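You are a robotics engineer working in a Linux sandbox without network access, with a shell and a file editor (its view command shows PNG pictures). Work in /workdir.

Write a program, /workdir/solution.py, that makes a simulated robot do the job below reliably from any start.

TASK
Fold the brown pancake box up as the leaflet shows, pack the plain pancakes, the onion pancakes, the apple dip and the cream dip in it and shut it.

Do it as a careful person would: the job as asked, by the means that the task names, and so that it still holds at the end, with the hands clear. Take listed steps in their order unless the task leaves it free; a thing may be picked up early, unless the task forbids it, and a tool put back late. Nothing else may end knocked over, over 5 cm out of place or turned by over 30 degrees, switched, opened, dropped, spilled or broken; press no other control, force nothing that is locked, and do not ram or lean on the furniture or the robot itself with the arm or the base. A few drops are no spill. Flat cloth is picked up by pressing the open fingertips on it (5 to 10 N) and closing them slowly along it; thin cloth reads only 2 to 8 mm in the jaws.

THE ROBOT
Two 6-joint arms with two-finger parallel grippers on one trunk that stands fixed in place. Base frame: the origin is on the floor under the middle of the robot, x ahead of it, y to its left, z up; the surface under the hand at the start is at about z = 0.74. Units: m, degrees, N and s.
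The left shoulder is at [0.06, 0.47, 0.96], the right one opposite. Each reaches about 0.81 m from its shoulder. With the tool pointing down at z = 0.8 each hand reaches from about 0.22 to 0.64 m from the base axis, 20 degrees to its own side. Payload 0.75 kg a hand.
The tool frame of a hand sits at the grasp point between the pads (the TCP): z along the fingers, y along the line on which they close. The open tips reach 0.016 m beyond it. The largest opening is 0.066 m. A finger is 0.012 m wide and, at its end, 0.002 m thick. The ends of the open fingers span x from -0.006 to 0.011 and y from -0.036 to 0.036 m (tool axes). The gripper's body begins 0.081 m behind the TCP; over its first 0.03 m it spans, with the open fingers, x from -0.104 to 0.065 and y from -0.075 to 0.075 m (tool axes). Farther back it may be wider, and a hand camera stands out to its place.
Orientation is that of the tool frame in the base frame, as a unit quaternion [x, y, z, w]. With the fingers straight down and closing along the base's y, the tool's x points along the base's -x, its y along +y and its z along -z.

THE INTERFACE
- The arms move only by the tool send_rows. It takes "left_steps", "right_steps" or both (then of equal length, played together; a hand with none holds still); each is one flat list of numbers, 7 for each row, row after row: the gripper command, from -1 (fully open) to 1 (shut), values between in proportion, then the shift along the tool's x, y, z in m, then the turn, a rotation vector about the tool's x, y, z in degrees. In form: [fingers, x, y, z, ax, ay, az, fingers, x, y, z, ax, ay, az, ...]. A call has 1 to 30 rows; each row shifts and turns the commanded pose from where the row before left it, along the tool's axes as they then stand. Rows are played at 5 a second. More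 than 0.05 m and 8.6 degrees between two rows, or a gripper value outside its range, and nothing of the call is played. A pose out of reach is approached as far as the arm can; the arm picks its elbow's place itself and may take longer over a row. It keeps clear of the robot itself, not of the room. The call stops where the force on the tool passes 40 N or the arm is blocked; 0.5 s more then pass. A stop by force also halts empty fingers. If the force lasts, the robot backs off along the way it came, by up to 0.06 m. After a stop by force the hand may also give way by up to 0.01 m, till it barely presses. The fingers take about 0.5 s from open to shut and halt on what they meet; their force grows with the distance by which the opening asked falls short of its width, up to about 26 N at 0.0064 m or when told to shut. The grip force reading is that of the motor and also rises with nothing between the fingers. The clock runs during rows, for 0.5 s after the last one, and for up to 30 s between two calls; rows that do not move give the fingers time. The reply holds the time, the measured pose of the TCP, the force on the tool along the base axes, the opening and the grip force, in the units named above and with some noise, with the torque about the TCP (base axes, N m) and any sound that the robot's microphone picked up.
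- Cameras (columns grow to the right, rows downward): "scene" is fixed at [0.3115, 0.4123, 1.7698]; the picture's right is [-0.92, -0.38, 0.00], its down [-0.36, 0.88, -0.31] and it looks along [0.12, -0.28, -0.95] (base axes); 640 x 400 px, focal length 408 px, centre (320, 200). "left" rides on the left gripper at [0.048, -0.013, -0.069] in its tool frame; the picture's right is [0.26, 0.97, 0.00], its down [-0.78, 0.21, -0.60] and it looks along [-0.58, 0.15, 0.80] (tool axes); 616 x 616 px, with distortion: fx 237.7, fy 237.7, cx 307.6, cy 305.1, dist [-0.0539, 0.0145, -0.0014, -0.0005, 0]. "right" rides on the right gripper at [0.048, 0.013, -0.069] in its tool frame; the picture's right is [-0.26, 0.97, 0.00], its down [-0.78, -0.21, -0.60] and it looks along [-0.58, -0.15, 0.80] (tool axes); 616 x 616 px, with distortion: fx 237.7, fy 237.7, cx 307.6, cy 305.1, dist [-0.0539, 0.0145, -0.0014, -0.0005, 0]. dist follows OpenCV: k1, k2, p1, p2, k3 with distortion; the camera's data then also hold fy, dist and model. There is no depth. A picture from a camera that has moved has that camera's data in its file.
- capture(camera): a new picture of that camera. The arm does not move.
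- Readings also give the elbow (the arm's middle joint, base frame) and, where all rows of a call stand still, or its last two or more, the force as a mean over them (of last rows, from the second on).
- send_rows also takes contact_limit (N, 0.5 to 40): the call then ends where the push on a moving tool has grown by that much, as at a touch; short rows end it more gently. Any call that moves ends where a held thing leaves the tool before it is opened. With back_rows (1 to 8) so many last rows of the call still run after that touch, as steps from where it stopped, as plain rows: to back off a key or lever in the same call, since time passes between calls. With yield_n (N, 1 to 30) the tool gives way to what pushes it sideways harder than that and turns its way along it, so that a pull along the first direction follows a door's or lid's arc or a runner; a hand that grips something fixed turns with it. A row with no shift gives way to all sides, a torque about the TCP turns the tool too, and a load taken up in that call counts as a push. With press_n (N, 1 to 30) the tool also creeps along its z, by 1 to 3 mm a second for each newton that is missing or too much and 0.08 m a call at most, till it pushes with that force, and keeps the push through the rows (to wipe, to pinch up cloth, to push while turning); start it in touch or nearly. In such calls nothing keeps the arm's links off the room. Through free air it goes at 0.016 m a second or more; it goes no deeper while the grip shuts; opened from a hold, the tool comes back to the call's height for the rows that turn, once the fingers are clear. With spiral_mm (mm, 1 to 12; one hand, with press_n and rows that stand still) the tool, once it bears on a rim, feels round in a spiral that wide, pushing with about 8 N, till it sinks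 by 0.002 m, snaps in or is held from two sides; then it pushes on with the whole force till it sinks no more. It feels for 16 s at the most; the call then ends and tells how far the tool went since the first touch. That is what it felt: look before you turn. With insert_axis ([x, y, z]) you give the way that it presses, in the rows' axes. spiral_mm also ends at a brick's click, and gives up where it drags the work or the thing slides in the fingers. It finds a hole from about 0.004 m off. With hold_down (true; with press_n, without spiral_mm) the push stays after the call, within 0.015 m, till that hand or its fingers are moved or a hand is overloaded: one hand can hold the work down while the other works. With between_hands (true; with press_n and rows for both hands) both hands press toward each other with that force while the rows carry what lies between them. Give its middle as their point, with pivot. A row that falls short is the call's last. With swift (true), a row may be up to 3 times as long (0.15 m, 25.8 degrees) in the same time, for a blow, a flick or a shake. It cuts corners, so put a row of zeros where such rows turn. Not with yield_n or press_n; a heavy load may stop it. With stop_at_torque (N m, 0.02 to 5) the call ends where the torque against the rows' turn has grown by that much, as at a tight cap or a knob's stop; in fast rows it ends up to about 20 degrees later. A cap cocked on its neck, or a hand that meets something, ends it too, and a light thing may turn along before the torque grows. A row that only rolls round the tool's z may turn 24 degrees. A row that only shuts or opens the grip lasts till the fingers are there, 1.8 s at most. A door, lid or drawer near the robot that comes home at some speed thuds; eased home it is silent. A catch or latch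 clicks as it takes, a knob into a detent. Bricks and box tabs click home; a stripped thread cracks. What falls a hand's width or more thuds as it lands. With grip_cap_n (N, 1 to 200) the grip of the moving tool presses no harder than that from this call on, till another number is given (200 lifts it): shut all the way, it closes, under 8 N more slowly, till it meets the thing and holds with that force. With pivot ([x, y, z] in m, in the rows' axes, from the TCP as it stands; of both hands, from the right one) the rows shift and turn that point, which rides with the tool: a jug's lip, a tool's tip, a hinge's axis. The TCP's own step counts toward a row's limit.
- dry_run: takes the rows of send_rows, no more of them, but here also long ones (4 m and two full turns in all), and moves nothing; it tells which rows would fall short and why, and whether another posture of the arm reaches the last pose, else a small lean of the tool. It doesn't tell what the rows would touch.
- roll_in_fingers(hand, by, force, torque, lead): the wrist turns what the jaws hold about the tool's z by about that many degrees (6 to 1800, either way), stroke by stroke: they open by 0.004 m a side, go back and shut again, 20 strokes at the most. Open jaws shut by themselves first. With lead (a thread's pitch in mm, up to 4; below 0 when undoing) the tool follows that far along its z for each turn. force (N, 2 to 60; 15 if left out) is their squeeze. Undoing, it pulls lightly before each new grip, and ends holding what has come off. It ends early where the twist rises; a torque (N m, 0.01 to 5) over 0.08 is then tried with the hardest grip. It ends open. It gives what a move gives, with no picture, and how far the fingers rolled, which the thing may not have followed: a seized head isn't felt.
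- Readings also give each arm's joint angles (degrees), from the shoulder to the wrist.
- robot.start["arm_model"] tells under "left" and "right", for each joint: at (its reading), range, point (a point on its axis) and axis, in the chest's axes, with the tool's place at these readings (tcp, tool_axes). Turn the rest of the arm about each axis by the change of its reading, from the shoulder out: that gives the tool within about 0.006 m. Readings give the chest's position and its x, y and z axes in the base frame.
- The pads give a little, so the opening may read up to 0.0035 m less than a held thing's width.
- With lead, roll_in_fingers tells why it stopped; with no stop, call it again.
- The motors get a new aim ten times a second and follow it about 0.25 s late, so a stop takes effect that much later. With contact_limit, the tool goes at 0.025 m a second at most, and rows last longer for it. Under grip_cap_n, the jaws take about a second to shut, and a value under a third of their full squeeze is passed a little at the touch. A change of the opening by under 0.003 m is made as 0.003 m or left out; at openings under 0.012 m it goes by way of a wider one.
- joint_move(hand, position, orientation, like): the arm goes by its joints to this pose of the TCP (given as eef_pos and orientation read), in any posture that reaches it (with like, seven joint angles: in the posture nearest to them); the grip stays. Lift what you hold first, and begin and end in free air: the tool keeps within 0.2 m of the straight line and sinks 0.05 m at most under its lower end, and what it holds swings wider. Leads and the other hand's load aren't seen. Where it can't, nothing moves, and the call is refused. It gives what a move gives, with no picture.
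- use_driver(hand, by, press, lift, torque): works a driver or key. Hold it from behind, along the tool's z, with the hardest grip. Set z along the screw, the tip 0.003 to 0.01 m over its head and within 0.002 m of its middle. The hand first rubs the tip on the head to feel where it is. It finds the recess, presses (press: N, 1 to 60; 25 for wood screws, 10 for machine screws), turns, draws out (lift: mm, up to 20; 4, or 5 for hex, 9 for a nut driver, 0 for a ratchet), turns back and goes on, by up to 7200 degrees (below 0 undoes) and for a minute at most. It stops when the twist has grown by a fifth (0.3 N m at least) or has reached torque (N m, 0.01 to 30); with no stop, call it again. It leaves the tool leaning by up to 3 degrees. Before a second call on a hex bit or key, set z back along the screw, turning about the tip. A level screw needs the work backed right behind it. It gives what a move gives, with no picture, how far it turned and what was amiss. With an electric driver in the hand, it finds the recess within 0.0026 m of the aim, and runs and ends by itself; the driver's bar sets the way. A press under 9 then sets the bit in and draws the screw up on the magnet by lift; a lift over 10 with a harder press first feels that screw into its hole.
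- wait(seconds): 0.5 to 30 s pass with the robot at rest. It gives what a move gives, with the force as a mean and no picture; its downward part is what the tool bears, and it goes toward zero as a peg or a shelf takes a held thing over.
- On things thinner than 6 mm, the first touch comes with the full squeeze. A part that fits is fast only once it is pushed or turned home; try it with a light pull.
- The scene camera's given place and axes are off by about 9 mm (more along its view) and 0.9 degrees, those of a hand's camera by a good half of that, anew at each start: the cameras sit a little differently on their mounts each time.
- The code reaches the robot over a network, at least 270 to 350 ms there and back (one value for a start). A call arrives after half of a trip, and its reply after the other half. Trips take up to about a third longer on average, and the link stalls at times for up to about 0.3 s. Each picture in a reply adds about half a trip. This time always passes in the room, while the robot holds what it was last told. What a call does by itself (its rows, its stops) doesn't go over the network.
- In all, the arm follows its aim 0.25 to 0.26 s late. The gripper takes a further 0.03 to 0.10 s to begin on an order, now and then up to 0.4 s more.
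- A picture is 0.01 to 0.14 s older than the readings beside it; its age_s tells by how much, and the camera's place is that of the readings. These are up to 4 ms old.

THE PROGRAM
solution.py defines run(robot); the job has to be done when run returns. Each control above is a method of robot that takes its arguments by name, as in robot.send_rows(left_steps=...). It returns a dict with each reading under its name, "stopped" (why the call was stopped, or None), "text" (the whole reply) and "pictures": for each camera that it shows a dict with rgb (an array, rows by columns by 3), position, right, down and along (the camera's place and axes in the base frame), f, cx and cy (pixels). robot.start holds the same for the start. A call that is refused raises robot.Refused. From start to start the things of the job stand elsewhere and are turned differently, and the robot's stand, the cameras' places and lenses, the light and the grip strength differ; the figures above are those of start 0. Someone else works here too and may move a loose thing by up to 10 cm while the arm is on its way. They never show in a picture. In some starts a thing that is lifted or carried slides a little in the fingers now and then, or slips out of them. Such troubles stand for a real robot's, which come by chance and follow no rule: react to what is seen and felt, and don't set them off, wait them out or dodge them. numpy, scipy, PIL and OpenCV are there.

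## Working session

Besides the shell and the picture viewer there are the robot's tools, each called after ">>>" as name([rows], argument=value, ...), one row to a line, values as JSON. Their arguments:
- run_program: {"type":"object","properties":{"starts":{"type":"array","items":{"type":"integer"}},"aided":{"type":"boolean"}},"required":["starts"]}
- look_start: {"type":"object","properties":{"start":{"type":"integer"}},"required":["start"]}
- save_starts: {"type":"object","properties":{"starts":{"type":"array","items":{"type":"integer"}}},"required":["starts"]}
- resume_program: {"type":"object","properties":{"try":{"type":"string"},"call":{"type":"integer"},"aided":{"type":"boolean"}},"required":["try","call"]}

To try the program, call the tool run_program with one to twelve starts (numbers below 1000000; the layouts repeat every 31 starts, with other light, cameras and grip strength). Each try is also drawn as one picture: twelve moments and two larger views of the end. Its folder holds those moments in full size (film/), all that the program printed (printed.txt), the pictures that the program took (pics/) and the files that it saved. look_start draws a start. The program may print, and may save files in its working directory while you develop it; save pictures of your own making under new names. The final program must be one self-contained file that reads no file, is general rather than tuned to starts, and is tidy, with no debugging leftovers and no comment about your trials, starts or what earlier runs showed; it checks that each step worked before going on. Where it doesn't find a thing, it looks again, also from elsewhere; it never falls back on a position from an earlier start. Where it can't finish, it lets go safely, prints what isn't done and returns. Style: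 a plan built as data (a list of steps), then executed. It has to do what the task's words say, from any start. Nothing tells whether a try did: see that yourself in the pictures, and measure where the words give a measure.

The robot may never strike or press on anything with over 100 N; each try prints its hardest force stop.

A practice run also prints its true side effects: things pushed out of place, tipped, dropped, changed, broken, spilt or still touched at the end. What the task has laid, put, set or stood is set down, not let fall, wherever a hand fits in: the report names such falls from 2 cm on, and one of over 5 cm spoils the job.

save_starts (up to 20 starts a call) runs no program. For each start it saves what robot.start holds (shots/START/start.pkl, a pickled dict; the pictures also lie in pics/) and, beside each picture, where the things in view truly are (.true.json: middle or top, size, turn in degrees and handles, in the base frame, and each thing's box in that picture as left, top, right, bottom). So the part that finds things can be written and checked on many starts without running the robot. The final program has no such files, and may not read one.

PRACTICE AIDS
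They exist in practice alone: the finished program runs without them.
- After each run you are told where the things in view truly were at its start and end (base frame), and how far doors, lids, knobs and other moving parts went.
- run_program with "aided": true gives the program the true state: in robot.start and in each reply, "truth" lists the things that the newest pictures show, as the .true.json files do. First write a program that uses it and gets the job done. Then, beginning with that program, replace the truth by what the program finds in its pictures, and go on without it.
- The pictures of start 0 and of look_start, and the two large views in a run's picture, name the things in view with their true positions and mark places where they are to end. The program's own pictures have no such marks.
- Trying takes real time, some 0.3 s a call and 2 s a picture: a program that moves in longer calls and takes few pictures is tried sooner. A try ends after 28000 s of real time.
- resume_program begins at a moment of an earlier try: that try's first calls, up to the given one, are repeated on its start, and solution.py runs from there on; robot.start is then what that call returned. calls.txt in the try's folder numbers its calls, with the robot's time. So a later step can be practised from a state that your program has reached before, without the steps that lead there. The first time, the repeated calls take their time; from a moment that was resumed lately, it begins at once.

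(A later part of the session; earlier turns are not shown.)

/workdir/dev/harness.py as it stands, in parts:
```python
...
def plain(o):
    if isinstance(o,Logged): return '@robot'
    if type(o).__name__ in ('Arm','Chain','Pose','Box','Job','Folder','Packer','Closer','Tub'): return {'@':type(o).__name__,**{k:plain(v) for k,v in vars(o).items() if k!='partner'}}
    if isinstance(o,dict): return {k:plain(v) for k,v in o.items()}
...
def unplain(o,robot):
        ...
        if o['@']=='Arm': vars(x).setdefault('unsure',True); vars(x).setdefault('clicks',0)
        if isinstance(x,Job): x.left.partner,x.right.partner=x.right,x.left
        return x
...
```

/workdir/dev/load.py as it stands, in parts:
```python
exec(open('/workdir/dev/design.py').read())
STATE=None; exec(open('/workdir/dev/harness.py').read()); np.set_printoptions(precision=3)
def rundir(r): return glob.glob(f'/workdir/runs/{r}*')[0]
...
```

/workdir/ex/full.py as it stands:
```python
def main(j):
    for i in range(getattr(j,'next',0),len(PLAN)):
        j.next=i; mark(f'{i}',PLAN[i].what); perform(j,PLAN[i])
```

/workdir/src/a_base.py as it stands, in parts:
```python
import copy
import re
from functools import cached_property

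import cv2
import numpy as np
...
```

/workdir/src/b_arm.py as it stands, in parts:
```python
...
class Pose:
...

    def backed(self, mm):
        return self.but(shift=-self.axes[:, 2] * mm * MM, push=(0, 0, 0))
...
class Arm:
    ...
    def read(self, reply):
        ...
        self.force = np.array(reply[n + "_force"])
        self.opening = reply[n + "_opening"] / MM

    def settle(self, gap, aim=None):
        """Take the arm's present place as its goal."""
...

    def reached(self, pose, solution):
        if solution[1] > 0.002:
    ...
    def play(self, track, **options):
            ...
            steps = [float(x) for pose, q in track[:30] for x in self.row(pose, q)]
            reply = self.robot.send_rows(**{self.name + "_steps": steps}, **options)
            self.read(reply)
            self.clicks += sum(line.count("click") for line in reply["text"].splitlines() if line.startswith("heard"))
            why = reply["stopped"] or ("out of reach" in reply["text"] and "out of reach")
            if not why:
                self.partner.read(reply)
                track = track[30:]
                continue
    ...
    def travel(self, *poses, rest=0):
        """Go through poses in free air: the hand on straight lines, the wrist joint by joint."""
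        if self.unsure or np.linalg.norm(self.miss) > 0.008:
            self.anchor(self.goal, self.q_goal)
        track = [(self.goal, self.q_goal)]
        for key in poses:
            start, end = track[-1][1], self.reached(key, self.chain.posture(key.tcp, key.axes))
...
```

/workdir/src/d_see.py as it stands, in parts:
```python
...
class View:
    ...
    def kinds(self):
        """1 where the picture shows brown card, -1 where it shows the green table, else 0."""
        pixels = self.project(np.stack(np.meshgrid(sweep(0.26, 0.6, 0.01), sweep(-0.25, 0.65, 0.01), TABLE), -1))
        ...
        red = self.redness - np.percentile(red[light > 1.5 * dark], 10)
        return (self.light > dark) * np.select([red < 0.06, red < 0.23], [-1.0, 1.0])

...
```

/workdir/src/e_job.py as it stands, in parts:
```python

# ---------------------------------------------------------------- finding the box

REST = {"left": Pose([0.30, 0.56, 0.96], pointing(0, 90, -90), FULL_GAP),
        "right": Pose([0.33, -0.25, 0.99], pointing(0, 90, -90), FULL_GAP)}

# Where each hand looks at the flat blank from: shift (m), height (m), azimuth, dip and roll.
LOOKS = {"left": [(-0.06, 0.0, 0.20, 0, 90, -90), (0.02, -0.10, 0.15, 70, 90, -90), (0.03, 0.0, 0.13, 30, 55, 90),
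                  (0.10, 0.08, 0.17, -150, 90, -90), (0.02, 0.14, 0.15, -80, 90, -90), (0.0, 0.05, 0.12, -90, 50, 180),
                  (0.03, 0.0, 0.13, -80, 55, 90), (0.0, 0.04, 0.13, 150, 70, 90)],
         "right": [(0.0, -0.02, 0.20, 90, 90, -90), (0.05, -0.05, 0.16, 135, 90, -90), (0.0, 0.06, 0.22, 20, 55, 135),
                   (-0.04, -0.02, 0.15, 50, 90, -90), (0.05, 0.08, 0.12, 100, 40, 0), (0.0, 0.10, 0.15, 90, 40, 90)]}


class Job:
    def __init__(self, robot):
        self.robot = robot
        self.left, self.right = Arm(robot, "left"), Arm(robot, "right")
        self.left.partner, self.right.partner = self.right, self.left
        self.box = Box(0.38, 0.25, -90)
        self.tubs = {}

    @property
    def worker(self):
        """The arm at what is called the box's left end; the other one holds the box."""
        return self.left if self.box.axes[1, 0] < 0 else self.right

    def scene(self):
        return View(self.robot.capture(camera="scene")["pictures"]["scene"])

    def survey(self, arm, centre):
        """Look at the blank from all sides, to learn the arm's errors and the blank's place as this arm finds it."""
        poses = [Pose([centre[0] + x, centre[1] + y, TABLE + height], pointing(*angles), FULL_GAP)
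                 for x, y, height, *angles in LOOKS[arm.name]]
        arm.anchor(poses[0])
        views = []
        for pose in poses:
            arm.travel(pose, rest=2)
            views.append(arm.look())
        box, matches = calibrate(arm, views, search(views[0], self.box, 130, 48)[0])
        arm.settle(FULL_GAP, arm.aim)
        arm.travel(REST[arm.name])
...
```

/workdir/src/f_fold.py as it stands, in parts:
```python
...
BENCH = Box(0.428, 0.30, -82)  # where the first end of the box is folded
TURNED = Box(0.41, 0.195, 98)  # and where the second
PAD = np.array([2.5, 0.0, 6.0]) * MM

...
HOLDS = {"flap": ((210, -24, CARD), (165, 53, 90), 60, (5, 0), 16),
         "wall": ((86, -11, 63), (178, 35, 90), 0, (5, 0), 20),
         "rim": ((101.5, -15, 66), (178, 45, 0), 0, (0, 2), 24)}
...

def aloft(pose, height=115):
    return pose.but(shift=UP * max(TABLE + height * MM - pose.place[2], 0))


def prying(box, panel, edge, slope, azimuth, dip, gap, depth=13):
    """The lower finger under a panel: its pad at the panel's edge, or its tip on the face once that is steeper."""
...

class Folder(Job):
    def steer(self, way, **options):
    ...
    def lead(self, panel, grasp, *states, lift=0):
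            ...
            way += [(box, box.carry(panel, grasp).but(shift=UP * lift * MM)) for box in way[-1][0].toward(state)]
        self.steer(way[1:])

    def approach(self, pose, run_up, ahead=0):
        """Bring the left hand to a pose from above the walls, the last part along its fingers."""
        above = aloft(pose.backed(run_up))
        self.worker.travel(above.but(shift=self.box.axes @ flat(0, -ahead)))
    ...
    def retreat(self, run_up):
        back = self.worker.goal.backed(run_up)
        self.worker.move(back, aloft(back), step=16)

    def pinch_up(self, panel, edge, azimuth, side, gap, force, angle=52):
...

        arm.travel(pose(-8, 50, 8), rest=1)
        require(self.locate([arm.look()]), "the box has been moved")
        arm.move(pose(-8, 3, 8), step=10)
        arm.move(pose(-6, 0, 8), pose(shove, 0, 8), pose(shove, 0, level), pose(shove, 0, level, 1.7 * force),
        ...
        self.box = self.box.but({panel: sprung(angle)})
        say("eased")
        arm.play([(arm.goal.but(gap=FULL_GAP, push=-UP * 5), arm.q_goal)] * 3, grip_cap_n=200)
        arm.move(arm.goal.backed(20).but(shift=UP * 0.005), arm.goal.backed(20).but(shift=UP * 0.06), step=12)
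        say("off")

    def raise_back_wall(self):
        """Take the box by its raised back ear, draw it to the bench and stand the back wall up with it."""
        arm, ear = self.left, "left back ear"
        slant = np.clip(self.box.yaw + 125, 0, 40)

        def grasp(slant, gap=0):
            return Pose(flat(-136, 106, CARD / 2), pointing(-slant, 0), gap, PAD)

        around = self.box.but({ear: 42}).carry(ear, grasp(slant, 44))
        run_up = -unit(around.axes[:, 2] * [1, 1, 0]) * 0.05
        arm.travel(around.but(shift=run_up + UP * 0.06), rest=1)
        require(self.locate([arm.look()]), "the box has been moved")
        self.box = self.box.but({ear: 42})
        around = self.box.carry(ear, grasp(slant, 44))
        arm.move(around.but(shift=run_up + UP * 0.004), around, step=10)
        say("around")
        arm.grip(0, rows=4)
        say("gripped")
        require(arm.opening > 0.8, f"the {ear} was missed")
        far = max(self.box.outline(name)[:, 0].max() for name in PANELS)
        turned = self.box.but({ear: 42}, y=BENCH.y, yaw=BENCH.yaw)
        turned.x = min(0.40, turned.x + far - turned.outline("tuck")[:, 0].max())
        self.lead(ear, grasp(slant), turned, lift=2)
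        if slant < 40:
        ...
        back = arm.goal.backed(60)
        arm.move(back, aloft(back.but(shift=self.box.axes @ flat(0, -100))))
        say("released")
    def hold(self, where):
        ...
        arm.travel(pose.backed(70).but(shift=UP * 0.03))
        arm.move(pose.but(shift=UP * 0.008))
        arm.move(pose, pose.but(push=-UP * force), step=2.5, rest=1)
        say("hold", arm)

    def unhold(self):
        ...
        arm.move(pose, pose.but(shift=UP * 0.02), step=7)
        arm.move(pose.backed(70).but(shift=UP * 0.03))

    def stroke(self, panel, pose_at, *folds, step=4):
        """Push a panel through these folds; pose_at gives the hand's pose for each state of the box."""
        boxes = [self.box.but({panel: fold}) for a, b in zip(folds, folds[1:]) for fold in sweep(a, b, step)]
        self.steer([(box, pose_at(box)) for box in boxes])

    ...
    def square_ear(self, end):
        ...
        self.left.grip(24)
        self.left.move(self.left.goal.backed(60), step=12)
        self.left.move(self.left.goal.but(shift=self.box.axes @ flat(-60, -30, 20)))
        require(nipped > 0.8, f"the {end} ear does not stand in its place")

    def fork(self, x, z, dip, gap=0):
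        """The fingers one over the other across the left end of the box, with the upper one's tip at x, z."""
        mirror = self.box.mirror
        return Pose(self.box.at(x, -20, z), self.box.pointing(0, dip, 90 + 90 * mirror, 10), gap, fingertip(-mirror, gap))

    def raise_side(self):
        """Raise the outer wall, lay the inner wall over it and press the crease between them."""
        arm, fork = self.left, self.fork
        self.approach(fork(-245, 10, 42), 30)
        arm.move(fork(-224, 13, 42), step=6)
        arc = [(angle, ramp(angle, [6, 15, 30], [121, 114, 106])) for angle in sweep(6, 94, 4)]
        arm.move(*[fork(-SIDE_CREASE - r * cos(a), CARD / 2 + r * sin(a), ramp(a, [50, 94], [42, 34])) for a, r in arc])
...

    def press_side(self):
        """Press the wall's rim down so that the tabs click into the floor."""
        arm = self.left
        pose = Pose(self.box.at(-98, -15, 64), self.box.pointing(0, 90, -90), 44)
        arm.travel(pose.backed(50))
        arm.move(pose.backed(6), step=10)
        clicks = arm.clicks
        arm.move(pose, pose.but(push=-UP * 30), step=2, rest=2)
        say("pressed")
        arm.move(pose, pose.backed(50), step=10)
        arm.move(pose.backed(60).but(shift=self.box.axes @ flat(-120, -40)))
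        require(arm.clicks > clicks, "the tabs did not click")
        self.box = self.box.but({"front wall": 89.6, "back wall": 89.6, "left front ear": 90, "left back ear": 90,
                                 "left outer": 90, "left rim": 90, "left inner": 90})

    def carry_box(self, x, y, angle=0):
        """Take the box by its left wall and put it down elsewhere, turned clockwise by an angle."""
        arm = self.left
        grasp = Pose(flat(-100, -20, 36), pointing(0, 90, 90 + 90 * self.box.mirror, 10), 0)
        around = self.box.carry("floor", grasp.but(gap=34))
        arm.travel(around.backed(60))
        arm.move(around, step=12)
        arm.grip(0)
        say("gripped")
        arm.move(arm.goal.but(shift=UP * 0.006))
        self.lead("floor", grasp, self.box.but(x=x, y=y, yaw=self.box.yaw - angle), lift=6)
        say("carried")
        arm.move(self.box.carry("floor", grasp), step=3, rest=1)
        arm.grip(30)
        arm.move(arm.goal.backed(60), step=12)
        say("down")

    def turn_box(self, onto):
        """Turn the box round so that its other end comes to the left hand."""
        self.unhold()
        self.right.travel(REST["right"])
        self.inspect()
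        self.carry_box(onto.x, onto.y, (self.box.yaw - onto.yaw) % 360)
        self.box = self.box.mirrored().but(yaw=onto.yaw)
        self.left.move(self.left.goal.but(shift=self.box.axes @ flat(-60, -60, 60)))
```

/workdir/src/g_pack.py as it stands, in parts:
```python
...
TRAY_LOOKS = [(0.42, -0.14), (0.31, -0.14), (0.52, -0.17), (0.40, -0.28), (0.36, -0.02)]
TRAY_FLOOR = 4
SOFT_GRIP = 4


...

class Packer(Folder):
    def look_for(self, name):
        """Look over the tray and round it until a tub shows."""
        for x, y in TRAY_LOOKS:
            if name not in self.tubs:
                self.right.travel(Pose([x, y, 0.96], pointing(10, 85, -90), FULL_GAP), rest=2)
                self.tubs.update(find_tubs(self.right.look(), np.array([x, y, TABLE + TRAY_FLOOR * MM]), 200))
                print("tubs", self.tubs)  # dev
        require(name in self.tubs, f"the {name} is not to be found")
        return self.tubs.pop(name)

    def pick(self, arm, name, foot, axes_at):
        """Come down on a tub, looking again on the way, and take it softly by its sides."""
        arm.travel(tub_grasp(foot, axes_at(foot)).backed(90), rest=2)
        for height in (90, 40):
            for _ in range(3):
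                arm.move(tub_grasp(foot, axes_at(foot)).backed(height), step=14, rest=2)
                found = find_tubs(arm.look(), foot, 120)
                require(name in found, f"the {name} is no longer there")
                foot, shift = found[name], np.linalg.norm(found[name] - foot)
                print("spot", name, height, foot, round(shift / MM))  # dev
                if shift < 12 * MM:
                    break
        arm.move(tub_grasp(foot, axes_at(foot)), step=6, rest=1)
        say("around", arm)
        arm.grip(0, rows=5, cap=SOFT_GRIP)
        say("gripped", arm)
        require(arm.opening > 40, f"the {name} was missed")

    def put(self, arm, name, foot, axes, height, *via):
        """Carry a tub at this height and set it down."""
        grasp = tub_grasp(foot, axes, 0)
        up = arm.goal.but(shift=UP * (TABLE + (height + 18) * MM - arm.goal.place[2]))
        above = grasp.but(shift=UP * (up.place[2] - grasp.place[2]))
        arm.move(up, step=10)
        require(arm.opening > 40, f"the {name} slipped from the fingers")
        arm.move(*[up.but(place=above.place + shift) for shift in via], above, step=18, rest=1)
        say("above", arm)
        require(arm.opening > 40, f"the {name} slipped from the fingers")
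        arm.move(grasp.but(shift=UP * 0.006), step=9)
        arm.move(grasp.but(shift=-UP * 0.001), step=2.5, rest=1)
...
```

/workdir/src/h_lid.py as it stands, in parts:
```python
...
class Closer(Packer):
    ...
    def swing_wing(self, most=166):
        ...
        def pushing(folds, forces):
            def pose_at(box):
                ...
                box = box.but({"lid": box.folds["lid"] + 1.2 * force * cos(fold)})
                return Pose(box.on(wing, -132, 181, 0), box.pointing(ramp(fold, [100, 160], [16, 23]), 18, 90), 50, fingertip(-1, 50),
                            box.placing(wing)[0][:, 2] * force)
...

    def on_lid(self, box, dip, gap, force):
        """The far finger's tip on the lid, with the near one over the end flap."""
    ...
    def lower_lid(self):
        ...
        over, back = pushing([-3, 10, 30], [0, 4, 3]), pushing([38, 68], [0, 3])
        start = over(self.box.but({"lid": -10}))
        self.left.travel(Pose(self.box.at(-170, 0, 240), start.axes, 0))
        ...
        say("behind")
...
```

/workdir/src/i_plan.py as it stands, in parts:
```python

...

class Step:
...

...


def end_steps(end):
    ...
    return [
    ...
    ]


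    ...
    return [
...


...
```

```bash
cd /workdir; grep -E 'in box|spot|tubs' runs/059_start2/printed.txt | cut -c1-220 | head -40; python3 - <<'E'
import pickle
L=pickle.load(open('/workdir/runs/059_start2/log.pkl','rb'))
for n,kw,r in L:
    if 'click' in r.get('text',''): print(n,repr(r['text'][-600:])); break
for n,kw,r in L:
    if n=='capture': print(r.keys(),repr(r['text'][:300])); break
E
cp -r src dev/src_ctx10
```

```text
tubs {'plain pancakes': array([ 0.42, -0.05,  0.74]), 'onion pancakes': array([ 0.46, -0.17,  0.74]), 'apple dip': array([ 0.49, -0.08,  0.74]), 'cream dip': array([ 0.38, -0.14,  0.74])}
spot plain pancakes 90 [ 0.42 -0.05  0.74] 2
spot plain pancakes 40 [ 0.42 -0.05  0.74] 0
spot plain pancakes 90 [0.28 0.12 0.74] 1
spot plain pancakes 40 [0.28 0.12 0.74] 0
in box {'plain pancakes': array([-36.79,  32.67])}
spot onion pancakes 90 [ 0.46 -0.17  0.74] 1
spot onion pancakes 40 [ 0.46 -0.17  0.74] 1
spot onion pancakes 90 [0.28 0.12 0.74] 2
spot onion pancakes 40 [0.28 0.12 0.74] 1
in box {'plain pancakes': array([-35.79,  32.6 ]), 'onion pancakes': array([34.46, 33.66])}
spot apple dip 90 [ 0.49 -0.08  0.74] 0
spot apple dip 40 [ 0.49 -0.08  0.74] 0
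spot apple dip 90 [0.28 0.12 0.74] 2
spot apple dip 40 [0.28 0.12 0.74] 1
in box {'plain pancakes': array([-35.79,  32.6 ]), 'onion pancakes': array([33.46, 33.73]), 'apple dip': array([-36.03, -27.53])}
spot cream dip 90 [ 0.38 -0.14  0.74] 0
spot cream dip 40 [ 0.38 -0.14  0.74] 0
spot cream dip 90 [0.28 0.12 0.74] 4
spot cream dip 40 [0.28 0.12 0.74] 0
in box {'plain pancakes': array([-34.86,  31.54]), 'onion pancakes': array([34.46, 33.66]), 'apple dip': array([-36.03, -27.53]), 'cream dip': array([ 36.07, -28.61])}
send_rows ", 120.9, 0.4, 46.1, -71.4]\nleft_elbow: [0.1901, 0.4409, 1.2349]\nright_eef_pos: [0.4225, 0.0849, 0.7545]\nright_orientation: [0.707, 0.638, 0.236, -0.196]\nright_force: [0.9, 1.6, 4.7]\nright_mean force: [1.49, 1.94, 4.42]\nright_moment: [0.09, 0.08, -0.08]\nright_opening: 0.0599\nright_grasp_force: 0.1\nright_joint angles: [51.8, 61.2, 0.0, 55.7, 30.6, 35.1, 126.8]\nright_elbow: [0.24, -0.2409, 1.0521]\nleft joints allow a turn about the tool's z of: [100.0, -240.0]\nchest position: [-0.0003, -0.0004, 0.96]\nchest axes: [[1.0, 0.0, 0.0005], [0.0, 1.0, 0.0004], [-0.0005, -0.0004, 1.0]]\nheard: click, click"
dict_keys(['stopped', 'text', 'taken', 'truth', 'pictures']) 'taken'
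```

```bash
cd /workdir; python3 - <<'E'
import re
def sub(f,a,b,n=1):
    s=open(f).read(); assert s.count(a)>=1,(f,a); 
    if n==1: assert s.count(a)==1,(f,a,s.count(a))
    open(f,'w').write(s.replace(a,b))
sub('src/a_base.py','import re\nfrom functools','import re\nfrom collections import Counter\nfrom contextlib import suppress\nfrom functools')
f='src/b_arm.py'
sub(f,'''        self.opening = reply[n + "_opening"] / MM
''','''        self.opening = reply[n + "_opening"] / MM
        self.clicks += sum(line.count("click") for line in reply.get("text", "").splitlines() if line.startswith("heard"))
''')
sub(f,'''            reply = self.robot.send_rows(**{self.name + "_steps": steps}, **options)
            self.read(reply)
            self.clicks += sum(line.count("click") for line in reply["text"].splitlines() if line.startswith("heard"))
''','''            try:
                reply = self.robot.send_rows(**{self.name + "_steps": steps}, **options)
            except self.robot.Refused as why:
                self.halted(self.opening)
                raise Trouble(f"the {self.name} arm's move was refused: {why}")
            self.read(reply)
''')
sub(f,'''        if self.unsure or np.linalg.norm(self.miss) > 0.008:
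            self.anchor(self.goal, self.q_goal)
''','''        if self.unsure or np.linalg.norm(self.miss) > 0.008:
            with suppress(self.robot.Refused):
                self.anchor(self.goal, self.q_goal)
''')
sub(f,'''    def reached(self, pose, solution):''','''    def look_from(self, pose):
        self.travel(pose, rest=2)
        return self.look()

    def reached(self, pose, solution):''')
sub(f,'''    def backed(self, mm):''','''    def aloft(self, height=115):
        """The same pose, raised to at least so many mm over the table."""
        return self.but(shift=UP * max(TABLE + height * MM - self.place[2], 0))

    def backed(self, mm):''')
f='src/d_see.py'
sub(f,'''"""1 where the picture shows brown card, -1 where it shows the green table, else 0."""''','''"""1 where the picture shows brown card, -1 where it shows the green table or the red tray, else 0."""''')
sub(f,'np.select([red < 0.06, red < 0.23], [-1.0, 1.0])','np.select([red < 0.06, red < 0.23, red > 0.3], [-1.0, 1.0, -1.0])')
open('src/e_job.py','w').write('''

# ---------------------------------------------------------------- finding the box

REST = {"left": Pose([0.30, 0.56, 0.96], pointing(0, 90, -90), FULL_GAP),
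        "right": Pose([0.33, -0.25, 0.99], pointing(0, 90, -90), FULL_GAP)}

# Where a hand looks at the box from: shift (m), height (m), azimuth, dip and roll.
SURVEYS = {"left": [(-0.06, 0.0, 0.20, 0, 90, -90), (0.02, -0.10, 0.15, 70, 90, -90), (0.03, 0.0, 0.13, 30, 55, 90),
                    (0.10, 0.08, 0.17, -150, 90, -90), (0.02, 0.14, 0.15, -80, 90, -90), (0.0, 0.05, 0.12, -90, 50, 180),
                    (0.03, 0.0, 0.13, -80, 55, 90), (0.0, 0.04, 0.13, 150, 70, 90)],
           "right": [(0.0, -0.02, 0.20, 90, 90, -90), (0.05, -0.05, 0.16, 135, 90, -90), (0.0, 0.06, 0.22, 20, 55, 135),
                     (-0.04, -0.02, 0.15, 50, 90, -90), (0.05, 0.08, 0.12, 100, 40, 0), (0.0, 0.10, 0.15, 90, 40, 90)]}
OVERHEAD = 280  # mm: clear of the upright lid
OVERVIEWS = [(0.01, 0.0, OVERHEAD * MM, 0, 72, -90), (0.0, 0.06, OVERHEAD * MM, -30, 80, -90)]
LID_FLAPS = {"tuck", "left wing", "right wing"}


def viewpoints(centre, looks):
    return [Pose([centre[0] + x, centre[1] + y, TABLE + height], pointing(*angles), FULL_GAP) for x, y, height, *angles in looks]


class Finder:
    """Keeps track of the box. The worker is the arm at what is called the box's left end; the other one holds it."""

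    def __init__(self, robot):
        self.robot = robot
        self.left, self.right = Arm(robot, "left"), Arm(robot, "right")
        self.left.partner, self.right.partner = self.right, self.left
        self.worker, self.box, self.tubs = self.left, Box(0.38, 0.25, -90), {}
        self.calibrated, self.seen, self.held, self.carried = False, False, None, None

    @property
    def near_box(self):
        """The nearest place to the box round which the left hand can move freely."""
        return np.clip(self.box.x, 0.36, 0.42), np.clip(self.box.y, 0.14, 0.36)

    def search_scene(self):
        self.box = search(View(self.robot.capture(camera="scene")["pictures"]["scene"]), self.box, 220, 180)[0]

    def survey(self, arm, centre):
        """Look at the blank from all sides, to learn the arm's errors and the blank's place as this arm finds it."""
        poses = viewpoints(centre, SURVEYS[arm.name])
        arm.anchor(poses[0])
        views = [arm.look_from(pose) for pose in poses]
        box, matches = calibrate(arm, views, search(views[0], self.box, 130, 48)[0])
        arm.settle(FULL_GAP, arm.aim)
        arm.travel(REST[arm.name])
        print(arm.name, "clash", np.array([clash([view], box) for view in views]), "box", box.x, box.y, box.yaw)  # dev
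        require(matches > 500 and max(clash([view], box) for view in views) < 0.15, "the flat box does not show clearly")
        return box

    def find_box(self):
        """Find the flat blank and make both arms agree on its place."""
        self.search_scene()
        self.box = self.survey(self.left, self.near_box)
        seen = self.survey(self.right, (0.36, 0.0))
        twist = self.box.yaw - seen.yaw
        foot = self.right.chain.points[0]
        shift = self.box.at(0, 0) - foot - turn(UP, twist) @ (seen.at(0, 0) - foot)
        print("twist", twist, "shift", shift * 1e3)  # dev
        require(abs(twist) < 3 and np.linalg.norm(shift) < 20 * MM, "the two hands find the box in different places")
        self.right.chain = self.right.chain.corrected(np.eye(6)[0] * twist * self.right.chain.axes[0, 2], shift)
        self.right.settle(FULL_GAP, self.right.aim)
        self.calibrated = True

    def locate(self, views, *panels):
        """Fit where the box stands and how far these panels are folded; tell whether the pictures bear that out."""
        free = list(dict.fromkeys([*panels, *self.box.loose_walls]))
        box, matches = fit_box(views, self.box, free)
        for panel in panels:
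            fold = likeliest_fold(views, box, panel)
            if abs(fold - box.folds[panel]) > 12:
                print("scan", panel, fold)  # dev
                box, matches = fit_box(views, box.but({panel: fold}), free)
        if matches < 30 or clash(views, box) > 0.25:
            return False
        self.box = box
        return True

    def end_views(self):
        return [self.left.look_from(Pose(self.box.at(*place), self.box.pointing(0, dip, 90), FULL_GAP))
                for place, dip in [((-150, -10, 140), 65), ((-200, -20, 120), 48)]]

    def overviews(self):
        self.left.travel(self.left.goal.aloft(OVERHEAD))
        views = [self.left.look_from(pose) for pose in viewpoints(self.near_box, OVERVIEWS)]
        self.left.travel(REST["left"].aloft(OVERHEAD), REST["left"])
        return views

    def look_down(self, *panels):
        """Seek the box in pictures from above; tell whether it shows in them."""
        views = self.overviews()
        self.box = search(views[0], self.box, 130, 48)[0]
        return self.locate(views, *panels)

    def inspect(self, *panels):
        """Find the box and these folds anew: from its left end where that will do, else from above, else from afar."""
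        end_on = self.box.folds["back wall"] > 30 and self.box.axes[1, 0] < -0.95 and not LID_FLAPS & set(panels)
        if not (end_on and self.locate(self.end_views(), *panels) or self.look_down(*panels)):
            self.search_scene()
            require(self.look_down(*panels), "the box is not to be found")
        self.seen = True
        say("looked")
''')
f='src/f_fold.py'
s=open(f).read()
s=s.replace('''def aloft(pose, height=115):
    return pose.but(shift=UP * max(TABLE + height * MM - pose.place[2], 0))


''','')
s=s.replace('aloft(pose.backed(run_up))','pose.backed(run_up).aloft()').replace('aloft(back)','back.aloft()').replace('aloft(back.but(shift=self.box.axes @ flat(0, -100)))','back.but(shift=self.box.axes @ flat(0, -100)).aloft()')
open(f,'w').write(s)
sub(f,'class Folder(Job):','class Folder(Finder):')
sub(f,'TURNED = Box(0.41, 0.195, 98)','TURNED = Box(0.41, 0.195, 98, mirror=-1)')
sub(f,'"wall": ((86, -11, 63), (178, 35, 90), 0, (5, 0), 20)','"wall": ((86, -16, 63), (178, 35, 90), 60, (5, 0), 28)')
sub(f,'''        self.steer(way[1:])

''','''        self.steer(way[1:])
        require(self.left.opening > 0.8, f"the {panel} slipped from the fingers")

''')
sub(f,'''        arm.travel(pose(-8, 50, 8), rest=1)
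        require(self.locate([arm.look()]), "the box has been moved")
''','''        require(self.locate([arm.look_from(pose(-8, 50, 8))]), "the box has been moved")
''')
sub(f,'''        arm.travel(around.but(shift=run_up + UP * 0.06), rest=1)
        require(self.locate([arm.look()]), "the box has been moved")
''','''        require(self.locate([arm.look_from(around.but(shift=run_up + UP * 0.06))]), "the box has been moved")
''')
sub(f,'''        arm.move(pose.but(shift=UP * 0.008))
        arm.move(pose, pose.but(push=-UP * force), step=2.5, rest=1)
''','''        arm.move(pose.but(shift=UP * 0.008))
        self.held = where
        arm.move(pose, pose.but(push=-UP * force), step=2.5, rest=1)
''')
sub(f,'''        arm.move(pose.backed(70).but(shift=UP * 0.03))

''','''        arm.move(pose.backed(70).but(shift=UP * 0.03))
        self.held = None
        if arm is self.right:
            arm.travel(REST["right"])

''')
sub(f,'''        say("off")

    def straddle''','''        say("off")
        self.box = self.box.but(SPRUNG_SIDE)

    def straddle''')
sub(f,'''        arm, fork = self.left, self.fork
        arm.move(fork(-150, 115, 28, FULL_GAP), step=10)
''','''        arm, fork = self.left, self.fork
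        arm.clicks = 0
        arm.move(fork(-150, 115, 28, FULL_GAP), step=10)
''')
sub(f,'''PAD = np.array''','''SPRUNG_SIDE = {"left outer": 50, "left rim": 42, "left inner": 33}  # an end wall that is creased but not yet locked
PAD = np.array''')
s=open(f).read()
s=s[:s.index('    def press_side')]+'''    def press_side(self):
        """Press the wall's rim down so that the tabs click into the floor."""
        arm = self.left
        pose = Pose(self.box.at(-98, -15, 64), self.box.pointing(0, 90, -90), 44)
        arm.travel(pose.backed(50))
        arm.move(pose.backed(6), step=10)
        for force in (28, 32):
            arm.move(pose, pose.but(push=-UP * force), step=2, rest=2)
            say("pressed")
            arm.move(pose, step=10)
            if arm.clicks:
                break
        arm.move(pose.backed(50), step=10)
        arm.move(pose.backed(60).but(shift=self.box.axes @ flat(-120, -40)))
        require(arm.clicks, "the tabs did not click")
        self.box = self.box.but({"front wall": 89.6, "back wall": 89.6, "left front ear": 90, "left back ear": 90,
                                 "left outer": 90, "left rim": 90, "left inner": 90})

    def carry_box(self, x, y, angle):
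        """Take the box by its left wall and put it down elsewhere, turned clockwise by an angle."""
        arm = self.left
        grasp = Pose(flat(-100, -20, 36), pointing(0, 90, 90 + 90 * self.box.mirror, 10), 0)
        around = self.box.carry("floor", grasp.but(gap=34))
        arm.travel(around.backed(60))
        arm.move(around, step=12)
        arm.grip(0)
        say("gripped")
        require(arm.opening > 4, "the end wall was missed")
        arm.move(arm.goal.but(shift=UP * 0.006))
        self.lead("floor", grasp, self.box.but(x=x, y=y, yaw=self.box.yaw - angle), lift=6)
        say("carried")
        arm.move(self.box.carry("floor", grasp), step=3, rest=1)
        arm.grip(30)
        arm.move(arm.goal.backed(60), step=12)
        say("down")

    def move_box(self, onto):
        """Put the box in a place, unless it stands there. Turned round, its other end is called the left one."""
        angle = (self.box.yaw - onto.yaw + 90) % 360 - 90
        astray = abs(angle) > 6 or np.hypot(self.box.x - onto.x, self.box.y - onto.y) > 20 * MM
        if astray:
            self.carry_box(onto.x, onto.y, angle)
        if self.box.mirror != onto.mirror:
            self.box = self.box.mirrored()
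        if astray:
            self.left.move(self.left.goal.but(shift=self.box.axes @ flat(-60, -60, 60)))
            self.inspect(*[ear for ear in ("left back ear", "left front ear") if self.box.folds[ear] < 45])
'''
open(f,'w').write(s)

f='src/g_pack.py'
s=open(f).read()
s=s[:s.index('class Packer')]+'''class Packer(Folder):
    def look_for(self, name):
        """Look over the tray and round it, and then into the box, until a tub shows."""
        for x, y in TRAY_LOOKS:
            if name not in self.tubs:
                view = self.right.look_from(Pose([x, y, 0.96], pointing(10, 85, -90), FULL_GAP))
                self.tubs.update(find_tubs(view, np.array([x, y, TABLE + TRAY_FLOOR * MM]), 200))
                print("tubs", self.tubs)  # dev
        if name not in self.tubs:
            for view in self.overviews():
                self.tubs.update(find_tubs(view, self.box.at(0, 0, CARD), 200))
        require(name in self.tubs, f"the {name} is not to be found")
        return self.tubs.pop(name)

    def pick(self, arm, name, foot, axes_at):
        """Come down on a tub, looking again on the way, and take it softly by its sides."""
        view = arm.look_from(tub_grasp(foot, axes_at(foot)).backed(90))
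        require(arm is self.right or self.locate([view]), "the box has been moved")
        for height in (90, 40, 40, 40):
            found = find_tubs(view, foot, 120)
            require(name in found, f"the {name} is no longer there")
            foot, shift = found[name], np.linalg.norm(found[name] - foot)
            print("spot", name, height, foot, round(shift / MM))  # dev
            if height == 40 and shift < 12 * MM:
                break
            if shift > 12 * MM:
                arm.move(arm.goal.aloft(108), tub_grasp(foot, axes_at(foot)).backed(90), step=14)
            arm.move(tub_grasp(foot, axes_at(foot)).backed(40), step=14, rest=2)
            view = arm.look()
        arm.move(tub_grasp(foot, axes_at(foot)), step=6, rest=1)
        say("around", arm)
        arm.grip(0, rows=5, cap=SOFT_GRIP)
        say("gripped", arm)
        require(arm.opening > 40, f"the {name} was missed")
        self.carried = (arm, name, foot, axes_at(foot))

    def put(self, arm, name, foot, axes, height=CARRY_HEIGHT, *via):
        """Carry a tub at this height and set it down."""
        grasp = tub_grasp(foot, axes, 0)
        above = grasp.aloft(height + 18)
        arm.move(arm.goal.aloft(height + 18), step=10)
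        require(arm.opening > 40, f"the {name} slipped from the fingers")
        arm.move(*[arm.goal.but(place=above.place + shift) for shift in via], above, step=18, rest=1)
        say("above", arm)
        require(arm.opening > 40, f"the {name} slipped from the fingers")
        arm.move(grasp.but(shift=UP * 0.006), step=9)
        arm.move(grasp.but(shift=-UP * 0.001), step=2.5, rest=1)
        say("down", arm)
        arm.grip(61.5)
        self.carried = None
        arm.move(arm.goal.backed(90), step=12, rest=1)
        say("off", arm)

    def fetch(self, name, foot):
        """The right hand takes a tub and leaves it before the box."""
        arm = self.right
        dip = ramp(np.linalg.norm(foot[:2] - arm.chain.points[0, :2]), [0.50, 0.62, 0.70], [76, 70, 55])

        def axes_at(foot):
            x, y = foot[:2] - arm.chain.points[0, :2]
            from_box = ramp(foot[0], [0.36, 0.44], [0, 1]) * ramp(foot[1], [-0.08, 0], [0, 25])
            return pointing(np.degrees(np.arctan2(y, x)) - from_box, dip, -90)

        self.pick(arm, name, foot, axes_at)
        self.put(arm, name, HANDOVER, axes_at(HANDOVER), 42, flat(0, -120))

    def stow(self, name, foot):
        """The left hand sets a tub into its place in the box."""
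        arm, place = self.left, self.box.at(*PLACES[name], CARD)

        def axes_at(foot):
            x, y, _ = self.box.local(foot)
            inside = abs(x) < SIDE_CREASE and abs(y) < WALL_CREASE
            return self.box.pointing(0, 90, 0, 25 * (y > 0)) if inside else turn(UP, 60) @ axes_at(place)

        self.pick(arm, name, foot, axes_at)
        place = self.box.at(*PLACES[name], CARD)
        self.put(arm, name, place, axes_at(place))
        found = find_tubs(arm.look(), self.box.at(0, 0, CARD), 100)
        print("in box", {n: self.box.local(p)[:2] for n, p in found.items()})  # dev
        arm.travel(Pose(self.box.at(-120, -60, 150), self.box.pointing(0, 90, 0), FULL_GAP))
        require(name in found and np.linalg.norm(found[name] - place) < 15 * MM, f"the {name} is not in its place in the box")

    def pack(self, name):
        self.move_box(COUNTER)
        foot = self.look_for(name)
        if foot[1] < HANDOVER[1] - 40 * MM:
            self.fetch(name, foot)
            foot = HANDOVER
        self.right.travel(REST["right"])
        self.stow(name, foot)
'''
s=s.replace('TRAY_FLOOR = 4\nSOFT_GRIP = 4\n','TRAY_FLOOR, CARRY_HEIGHT = 4, 78  # mm\nSOFT_GRIP = 4  # N\n')
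open(f,'w').write(s)

f='src/h_lid.py'
sub(f,'box.on(wing, -132, 181, 0)','box.on(wing, -135, 184, 0)')
sub(f,'''        say("gripped")
        self.lead("tuck"''','''        say("gripped")
        require(arm.opening > 0.8, "the tuck was missed")
        self.lead("tuck"''')
sub(f,'''        say("eased")
        arm.grip(24)''','''        say("eased")
        self.box = self.box.but({"tuck": sprung(most)})
        arm.grip(24)''')
sub(f,'''    def on_lid(self''','''    def swing_far_wing(self):
        """Bend the right wing with the right hand, while the left one holds the box."""
        self.worker, self.box = self.right, self.box.mirrored()
        try:
            self.hold("wall")
            self.swing_wing()
            self.right.travel(REST["right"])
            self.unhold()
        finally:
            self.worker, self.box = self.left, self.box.mirrored()

    def on_lid(self''')
sub(f,'''        start = over(self.box.but({"lid": -10}))
        self.left.travel(Pose(self.box.at(-170, 0, 240), start.axes, 0))
''','''        start = over(self.box.but({"lid": -10}))
        self.left.travel(Pose(self.box.at(-170, 0, 240), start.axes, 0))
''')
sub(f,'''        self.left.move(self.left.goal.backed(60), step=12)

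    def tuck_in(self):
        start = self.astride(self.box)
        around = Pose(start.tcp, start.axes, FULL_GAP, np.zeros(3))
        self.left.move(around.backed(60), around, step=10)
        states = [self.box.but({"lid": lid, "tuck": tuck}) for lid, tuck in [(48, 80), (52, 95), (56, 110), (64, 110), (70, 108), (76, 101)]]
        for box in states:
''','''        self.left.move(self.left.goal.backed(60), step=12)
        self.left.move(self.left.goal.but(shift=self.box.axes @ flat(-150, -20)), step=30)

    def tuck_in(self):
        """Shut the lid with one fingertip while the other steers its end flap in behind the front wall."""
        start = self.astride(self.box)
        around = Pose(start.tcp, start.axes, FULL_GAP, np.zeros(3))
        self.left.travel(around.backed(60).but(shift=self.box.axes @ flat(-150, 0)))
        self.left.move(around.backed(60), step=30)
        self.left.move(around, step=10)
        for lid, tuck in [(48, 80), (52, 95), (56, 110), (64, 110), (70, 108), (76, 101)]:
            box = self.box.but({"lid": max(lid, self.box.folds["lid"]), "tuck": tuck})
''')
s=open(f).read()
s=s[:s.index('''        say("off")

    def change_ends''')]+'''        say("off")
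        self.left.move(self.left.goal.but(shift=self.box.axes @ flat(-130, 0, 30)), step=30)

    def rest(self):
        for arm in (self.left, self.right):
            arm.travel(REST[arm.name])

    def let_go(self):
        """Put back a tub that is held, ease off, open the fingers and take both hands away."""
        carried, self.carried, self.held, self.seen = self.carried, None, None, False
        with suppress(Trouble):
            if carried and carried[0].opening > 40:
                self.put(*carried)
        for arm in (self.left, self.right):
            if np.linalg.norm(arm.point() - REST[arm.name].place) < 20 * MM:
                continue
            with suppress(Trouble):
                arm.move(arm.goal.but(push=(0, 0, 0)))
                arm.grip(min(arm.opening + 24, FULL_GAP))
                arm.move(arm.goal.backed(80), step=10)
            with suppress(Trouble):
                arm.travel(arm.goal.aloft(OVERHEAD))
            with suppress(Trouble):
                arm.travel(REST[arm.name].aloft(OVERHEAD), REST[arm.name])
'''
open(f,'w').write(s)
open('src/i_plan.py','w').write('''

# ---------------------------------------------------------------- the plan

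TRIES = 3


class Step:
    """A part of the job: what it is called and what is done, how the right hand holds the box meanwhile,
    the folds that pictures have to show afterwards, and how many steps are gone back where it fails."""

    def __init__(self, what, action, *values, hold=None, shows=(), back=0):
        self.what, self.action, self.values = what, action, values
        self.hold, self.shows, self.back = hold, dict(shows), back

    def amiss(self, box):
        return ", ".join(f"the {panel} stands at {box.folds[panel]:.0f} degrees"
                         for panel, (least, most) in self.shows.items() if not least <= box.folds[panel] <= most)


def lift_inner_wall(end, finger, hold):
    return Step(f"lift the {end} inner wall", Closer.pinch_up, "left inner", (-237.7, -32), 0, finger, 65, 9,
                hold=hold, shows={"left inner": (8, 60)})


def end_steps(end, hold):
    """The ears and the double wall of the end that lies at the left hand."""
    return [
        Step(f"swing in the {end} back ear", Closer.swing_ear, "back", hold=hold),
        Step(f"swing in the {end} front ear", Closer.swing_ear, "front", hold=hold, back=1,
             shows={"left back ear": (60, 125), "left front ear": (60, 125)}),
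        Step(f"square the {end} back ear", Closer.square_ear, "back", hold=hold, back=2),
        Step(f"square the {end} front ear", Closer.square_ear, "front", hold=hold, back=2),
        Step(f"stand the long walls upright for the {end} end", Closer.stand_walls, hold=hold),
        Step(f"raise the {end} outer wall", Closer.raise_side, hold=hold),
        Step(f"roll the {end} inner wall down", Closer.roll_side, hold=hold, back=1),
        Step(f"press the {end} tabs home", Closer.press_side, hold=hold, back=3),
    ]


PLAN = [
    Step("find the flat box", Closer.find_box),
    Step("lift the left back ear", Closer.pinch_up, "left back ear", (-EAR_EDGE, 94), 0, -1, 60, 6,
         shows={"left back ear": (10, 60)}),
    Step("raise the back wall", Closer.raise_back_wall, shows={"back wall": (35, 100)}, back=1),
    Step("lift the front wall", Closer.pinch_up, "front wall", (55, -WALL_EDGE), 90, 1, 65, 10, 46,
         hold="flap", shows={"front wall": (10, 100)}),
    Step("raise the front wall", Closer.push_wall, "front wall", 135, hold="flap", shows={"front wall": (50, 100)}),
    Step("crease the front wall", Closer.crease_wall, "front wall", hold="flap"),
    lift_inner_wall("left", -1, "flap"),
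    Step("crease the back wall", Closer.crease_wall, "back wall", hold="flap"),
    *end_steps("left", "flap"),
    Step("turn the box round", Closer.move_box, TURNED),
    lift_inner_wall("right", 1, "wall"),
    *end_steps("right", "wall"),
    Step("turn the box back", Closer.move_box, COUNTER),
    *[Step(f"pack the {name}", Closer.pack, name) for name in PLACES],
    Step("bend the lid's end flap", Closer.bend_tuck, hold="wall", shows={"tuck": (45, 100)}),
    Step("bend the lid's left wing", Closer.swing_wing, hold="wall", shows={"left wing": (78, 115)}),
    Step("bend the lid's right wing", Closer.swing_far_wing, shows={"right wing": (78, 115)}),
    Step("lower the lid", Closer.lower_lid, hold="rim", shows={"lid": (25, 70)}),
    Step("shut the lid", Closer.tuck_in, hold="rim", shows={"lid": (86, 96)}),
    Step("take the hands away", Closer.rest),
]


def perform(job, step):
    """Do a step and check it."""
    if step.hold != job.held:
        if job.held:
            job.unhold()
        if not job.seen:
            job.inspect()
        if step.hold:
            job.hold(step.hold)
    job.seen = False
    step.action(job, *step.values)
    if step.shows:
        job.inspect(*step.shows)
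        require(not step.amiss(job.box), step.amiss(job.box))


def came_about(job, step, before):
    """Find the box again after a step has failed, and tell whether the pictures show its result after all."""
    job.box = job.box.but({panel: before.folds[panel] for panel in step.shows})
    if job.calibrated:
        job.inspect(*step.shows)
    return bool(step.shows) and not step.amiss(job.box)


def carry_out(job, index=0):
    failures, before = Counter(), None
    while index < len(PLAN):
        step, failed, before = PLAN[index], before, before or job.box
        if not failed: job.next = index; mark(f"{index}", step.what)  # dev
        try:
            if not failed:
                perform(job, step)
            index += 1 if not failed or came_about(job, step, before) else -step.back
            before = None
        except (Trouble, job.robot.Refused) as trouble:
            print(f"Could not {step.what}: {trouble}.")
            job.let_go()
            failures[index] += 1
            if failures[index] == TRIES:
                print("Not done:", "; ".join(step.what for step in PLAN[index:]))
                return
    print("The box is folded, packed and shut.")
''')
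open('ex/full.py','w').write('''def main(j):
    carry_out(j,getattr(j,'next',0))
''')
f='dev/harness.py'
s=open(f).read()
s=s.replace("'Job'","'Job','Finder'").replace('isinstance(x,Job): x.left.partner,x.right.partner=x.right,x.left','isinstance(x,Finder):\n            x.left.partner,x.right.partner=x.right,x.left; x.worker=x.left; x.carried=None\n            for k,v in dict(calibrated=True,seen=False,held=None).items(): vars(x).setdefault(k,v)').replace("if k!='partner'","if k not in ('partner','worker','carried')")
open(f,'w').write(s)
E
grep -n "Job" dev/*.py | head -20
```

```text
dev/harness.py:22:    if type(o).__name__ in ('Arm','Chain','Pose','Box','Job','Finder','Folder','Packer','Closer','Tub'): return {'@':type(o).__name__,**{k:plain(v) for k,v in vars(o).items() if k not in ('partner','worker','carried')}}
dev/harness.py:29:        x=object.__new__(TOP() if o['@'] in ('Job','Finder','Folder','Packer','Closer') else globals()[o['@']]); vars(x).update({k:unplain(v,robot) for k,v in o.items() if k!='@'})
dev/stubs.py:1:Job.locate=lambda *a,**k: True
```

```bash
cd /workdir; for r in runs/04[5-9]* runs/05*; do awk -v r=$r '/^== /{m=$0} /STOP/{print r, substr(m,1,40), substr($0,1,110)}' $r/printed.txt; done | head -50
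```

```text
runs/045_start13  #264 STOP stopped in row 4 (left hand): the held thing left the tool; the commanded pose is now the measured o
runs/056_start2 == 15 roll the left inner wall down #183 #191 STOP stopped in row 7 (left hand): the held thing left the tool; the commanded pose is now the measured o
runs/056_start2 == 17 turn the box round #201 t=559 d(-2 #211 STOP stopped in row 5 (left hand): the force on the tool passed its limit at 48 N (the readings are from 
runs/059_start2 == 14 roll the left inner wall down #206 #211 STOP stopped in row 4 (left hand): the held thing left the tool; the commanded pose is now the measured o
runs/059_start2 == 14 roll the left inner wall down #206 #216 STOP stopped in row 5 (left hand): the held thing left the tool; the commanded pose is now the measured o
runs/059_start2 == 24 roll the right inner wall down #30 #307 STOP stopped in row 4 (left hand): the held thing left the tool; the commanded pose is now the measured o
runs/059_start2 == 24 roll the right inner wall down #30 #312 STOP stopped in row 4 (left hand): the held thing left the tool; the commanded pose is now the measured o
```

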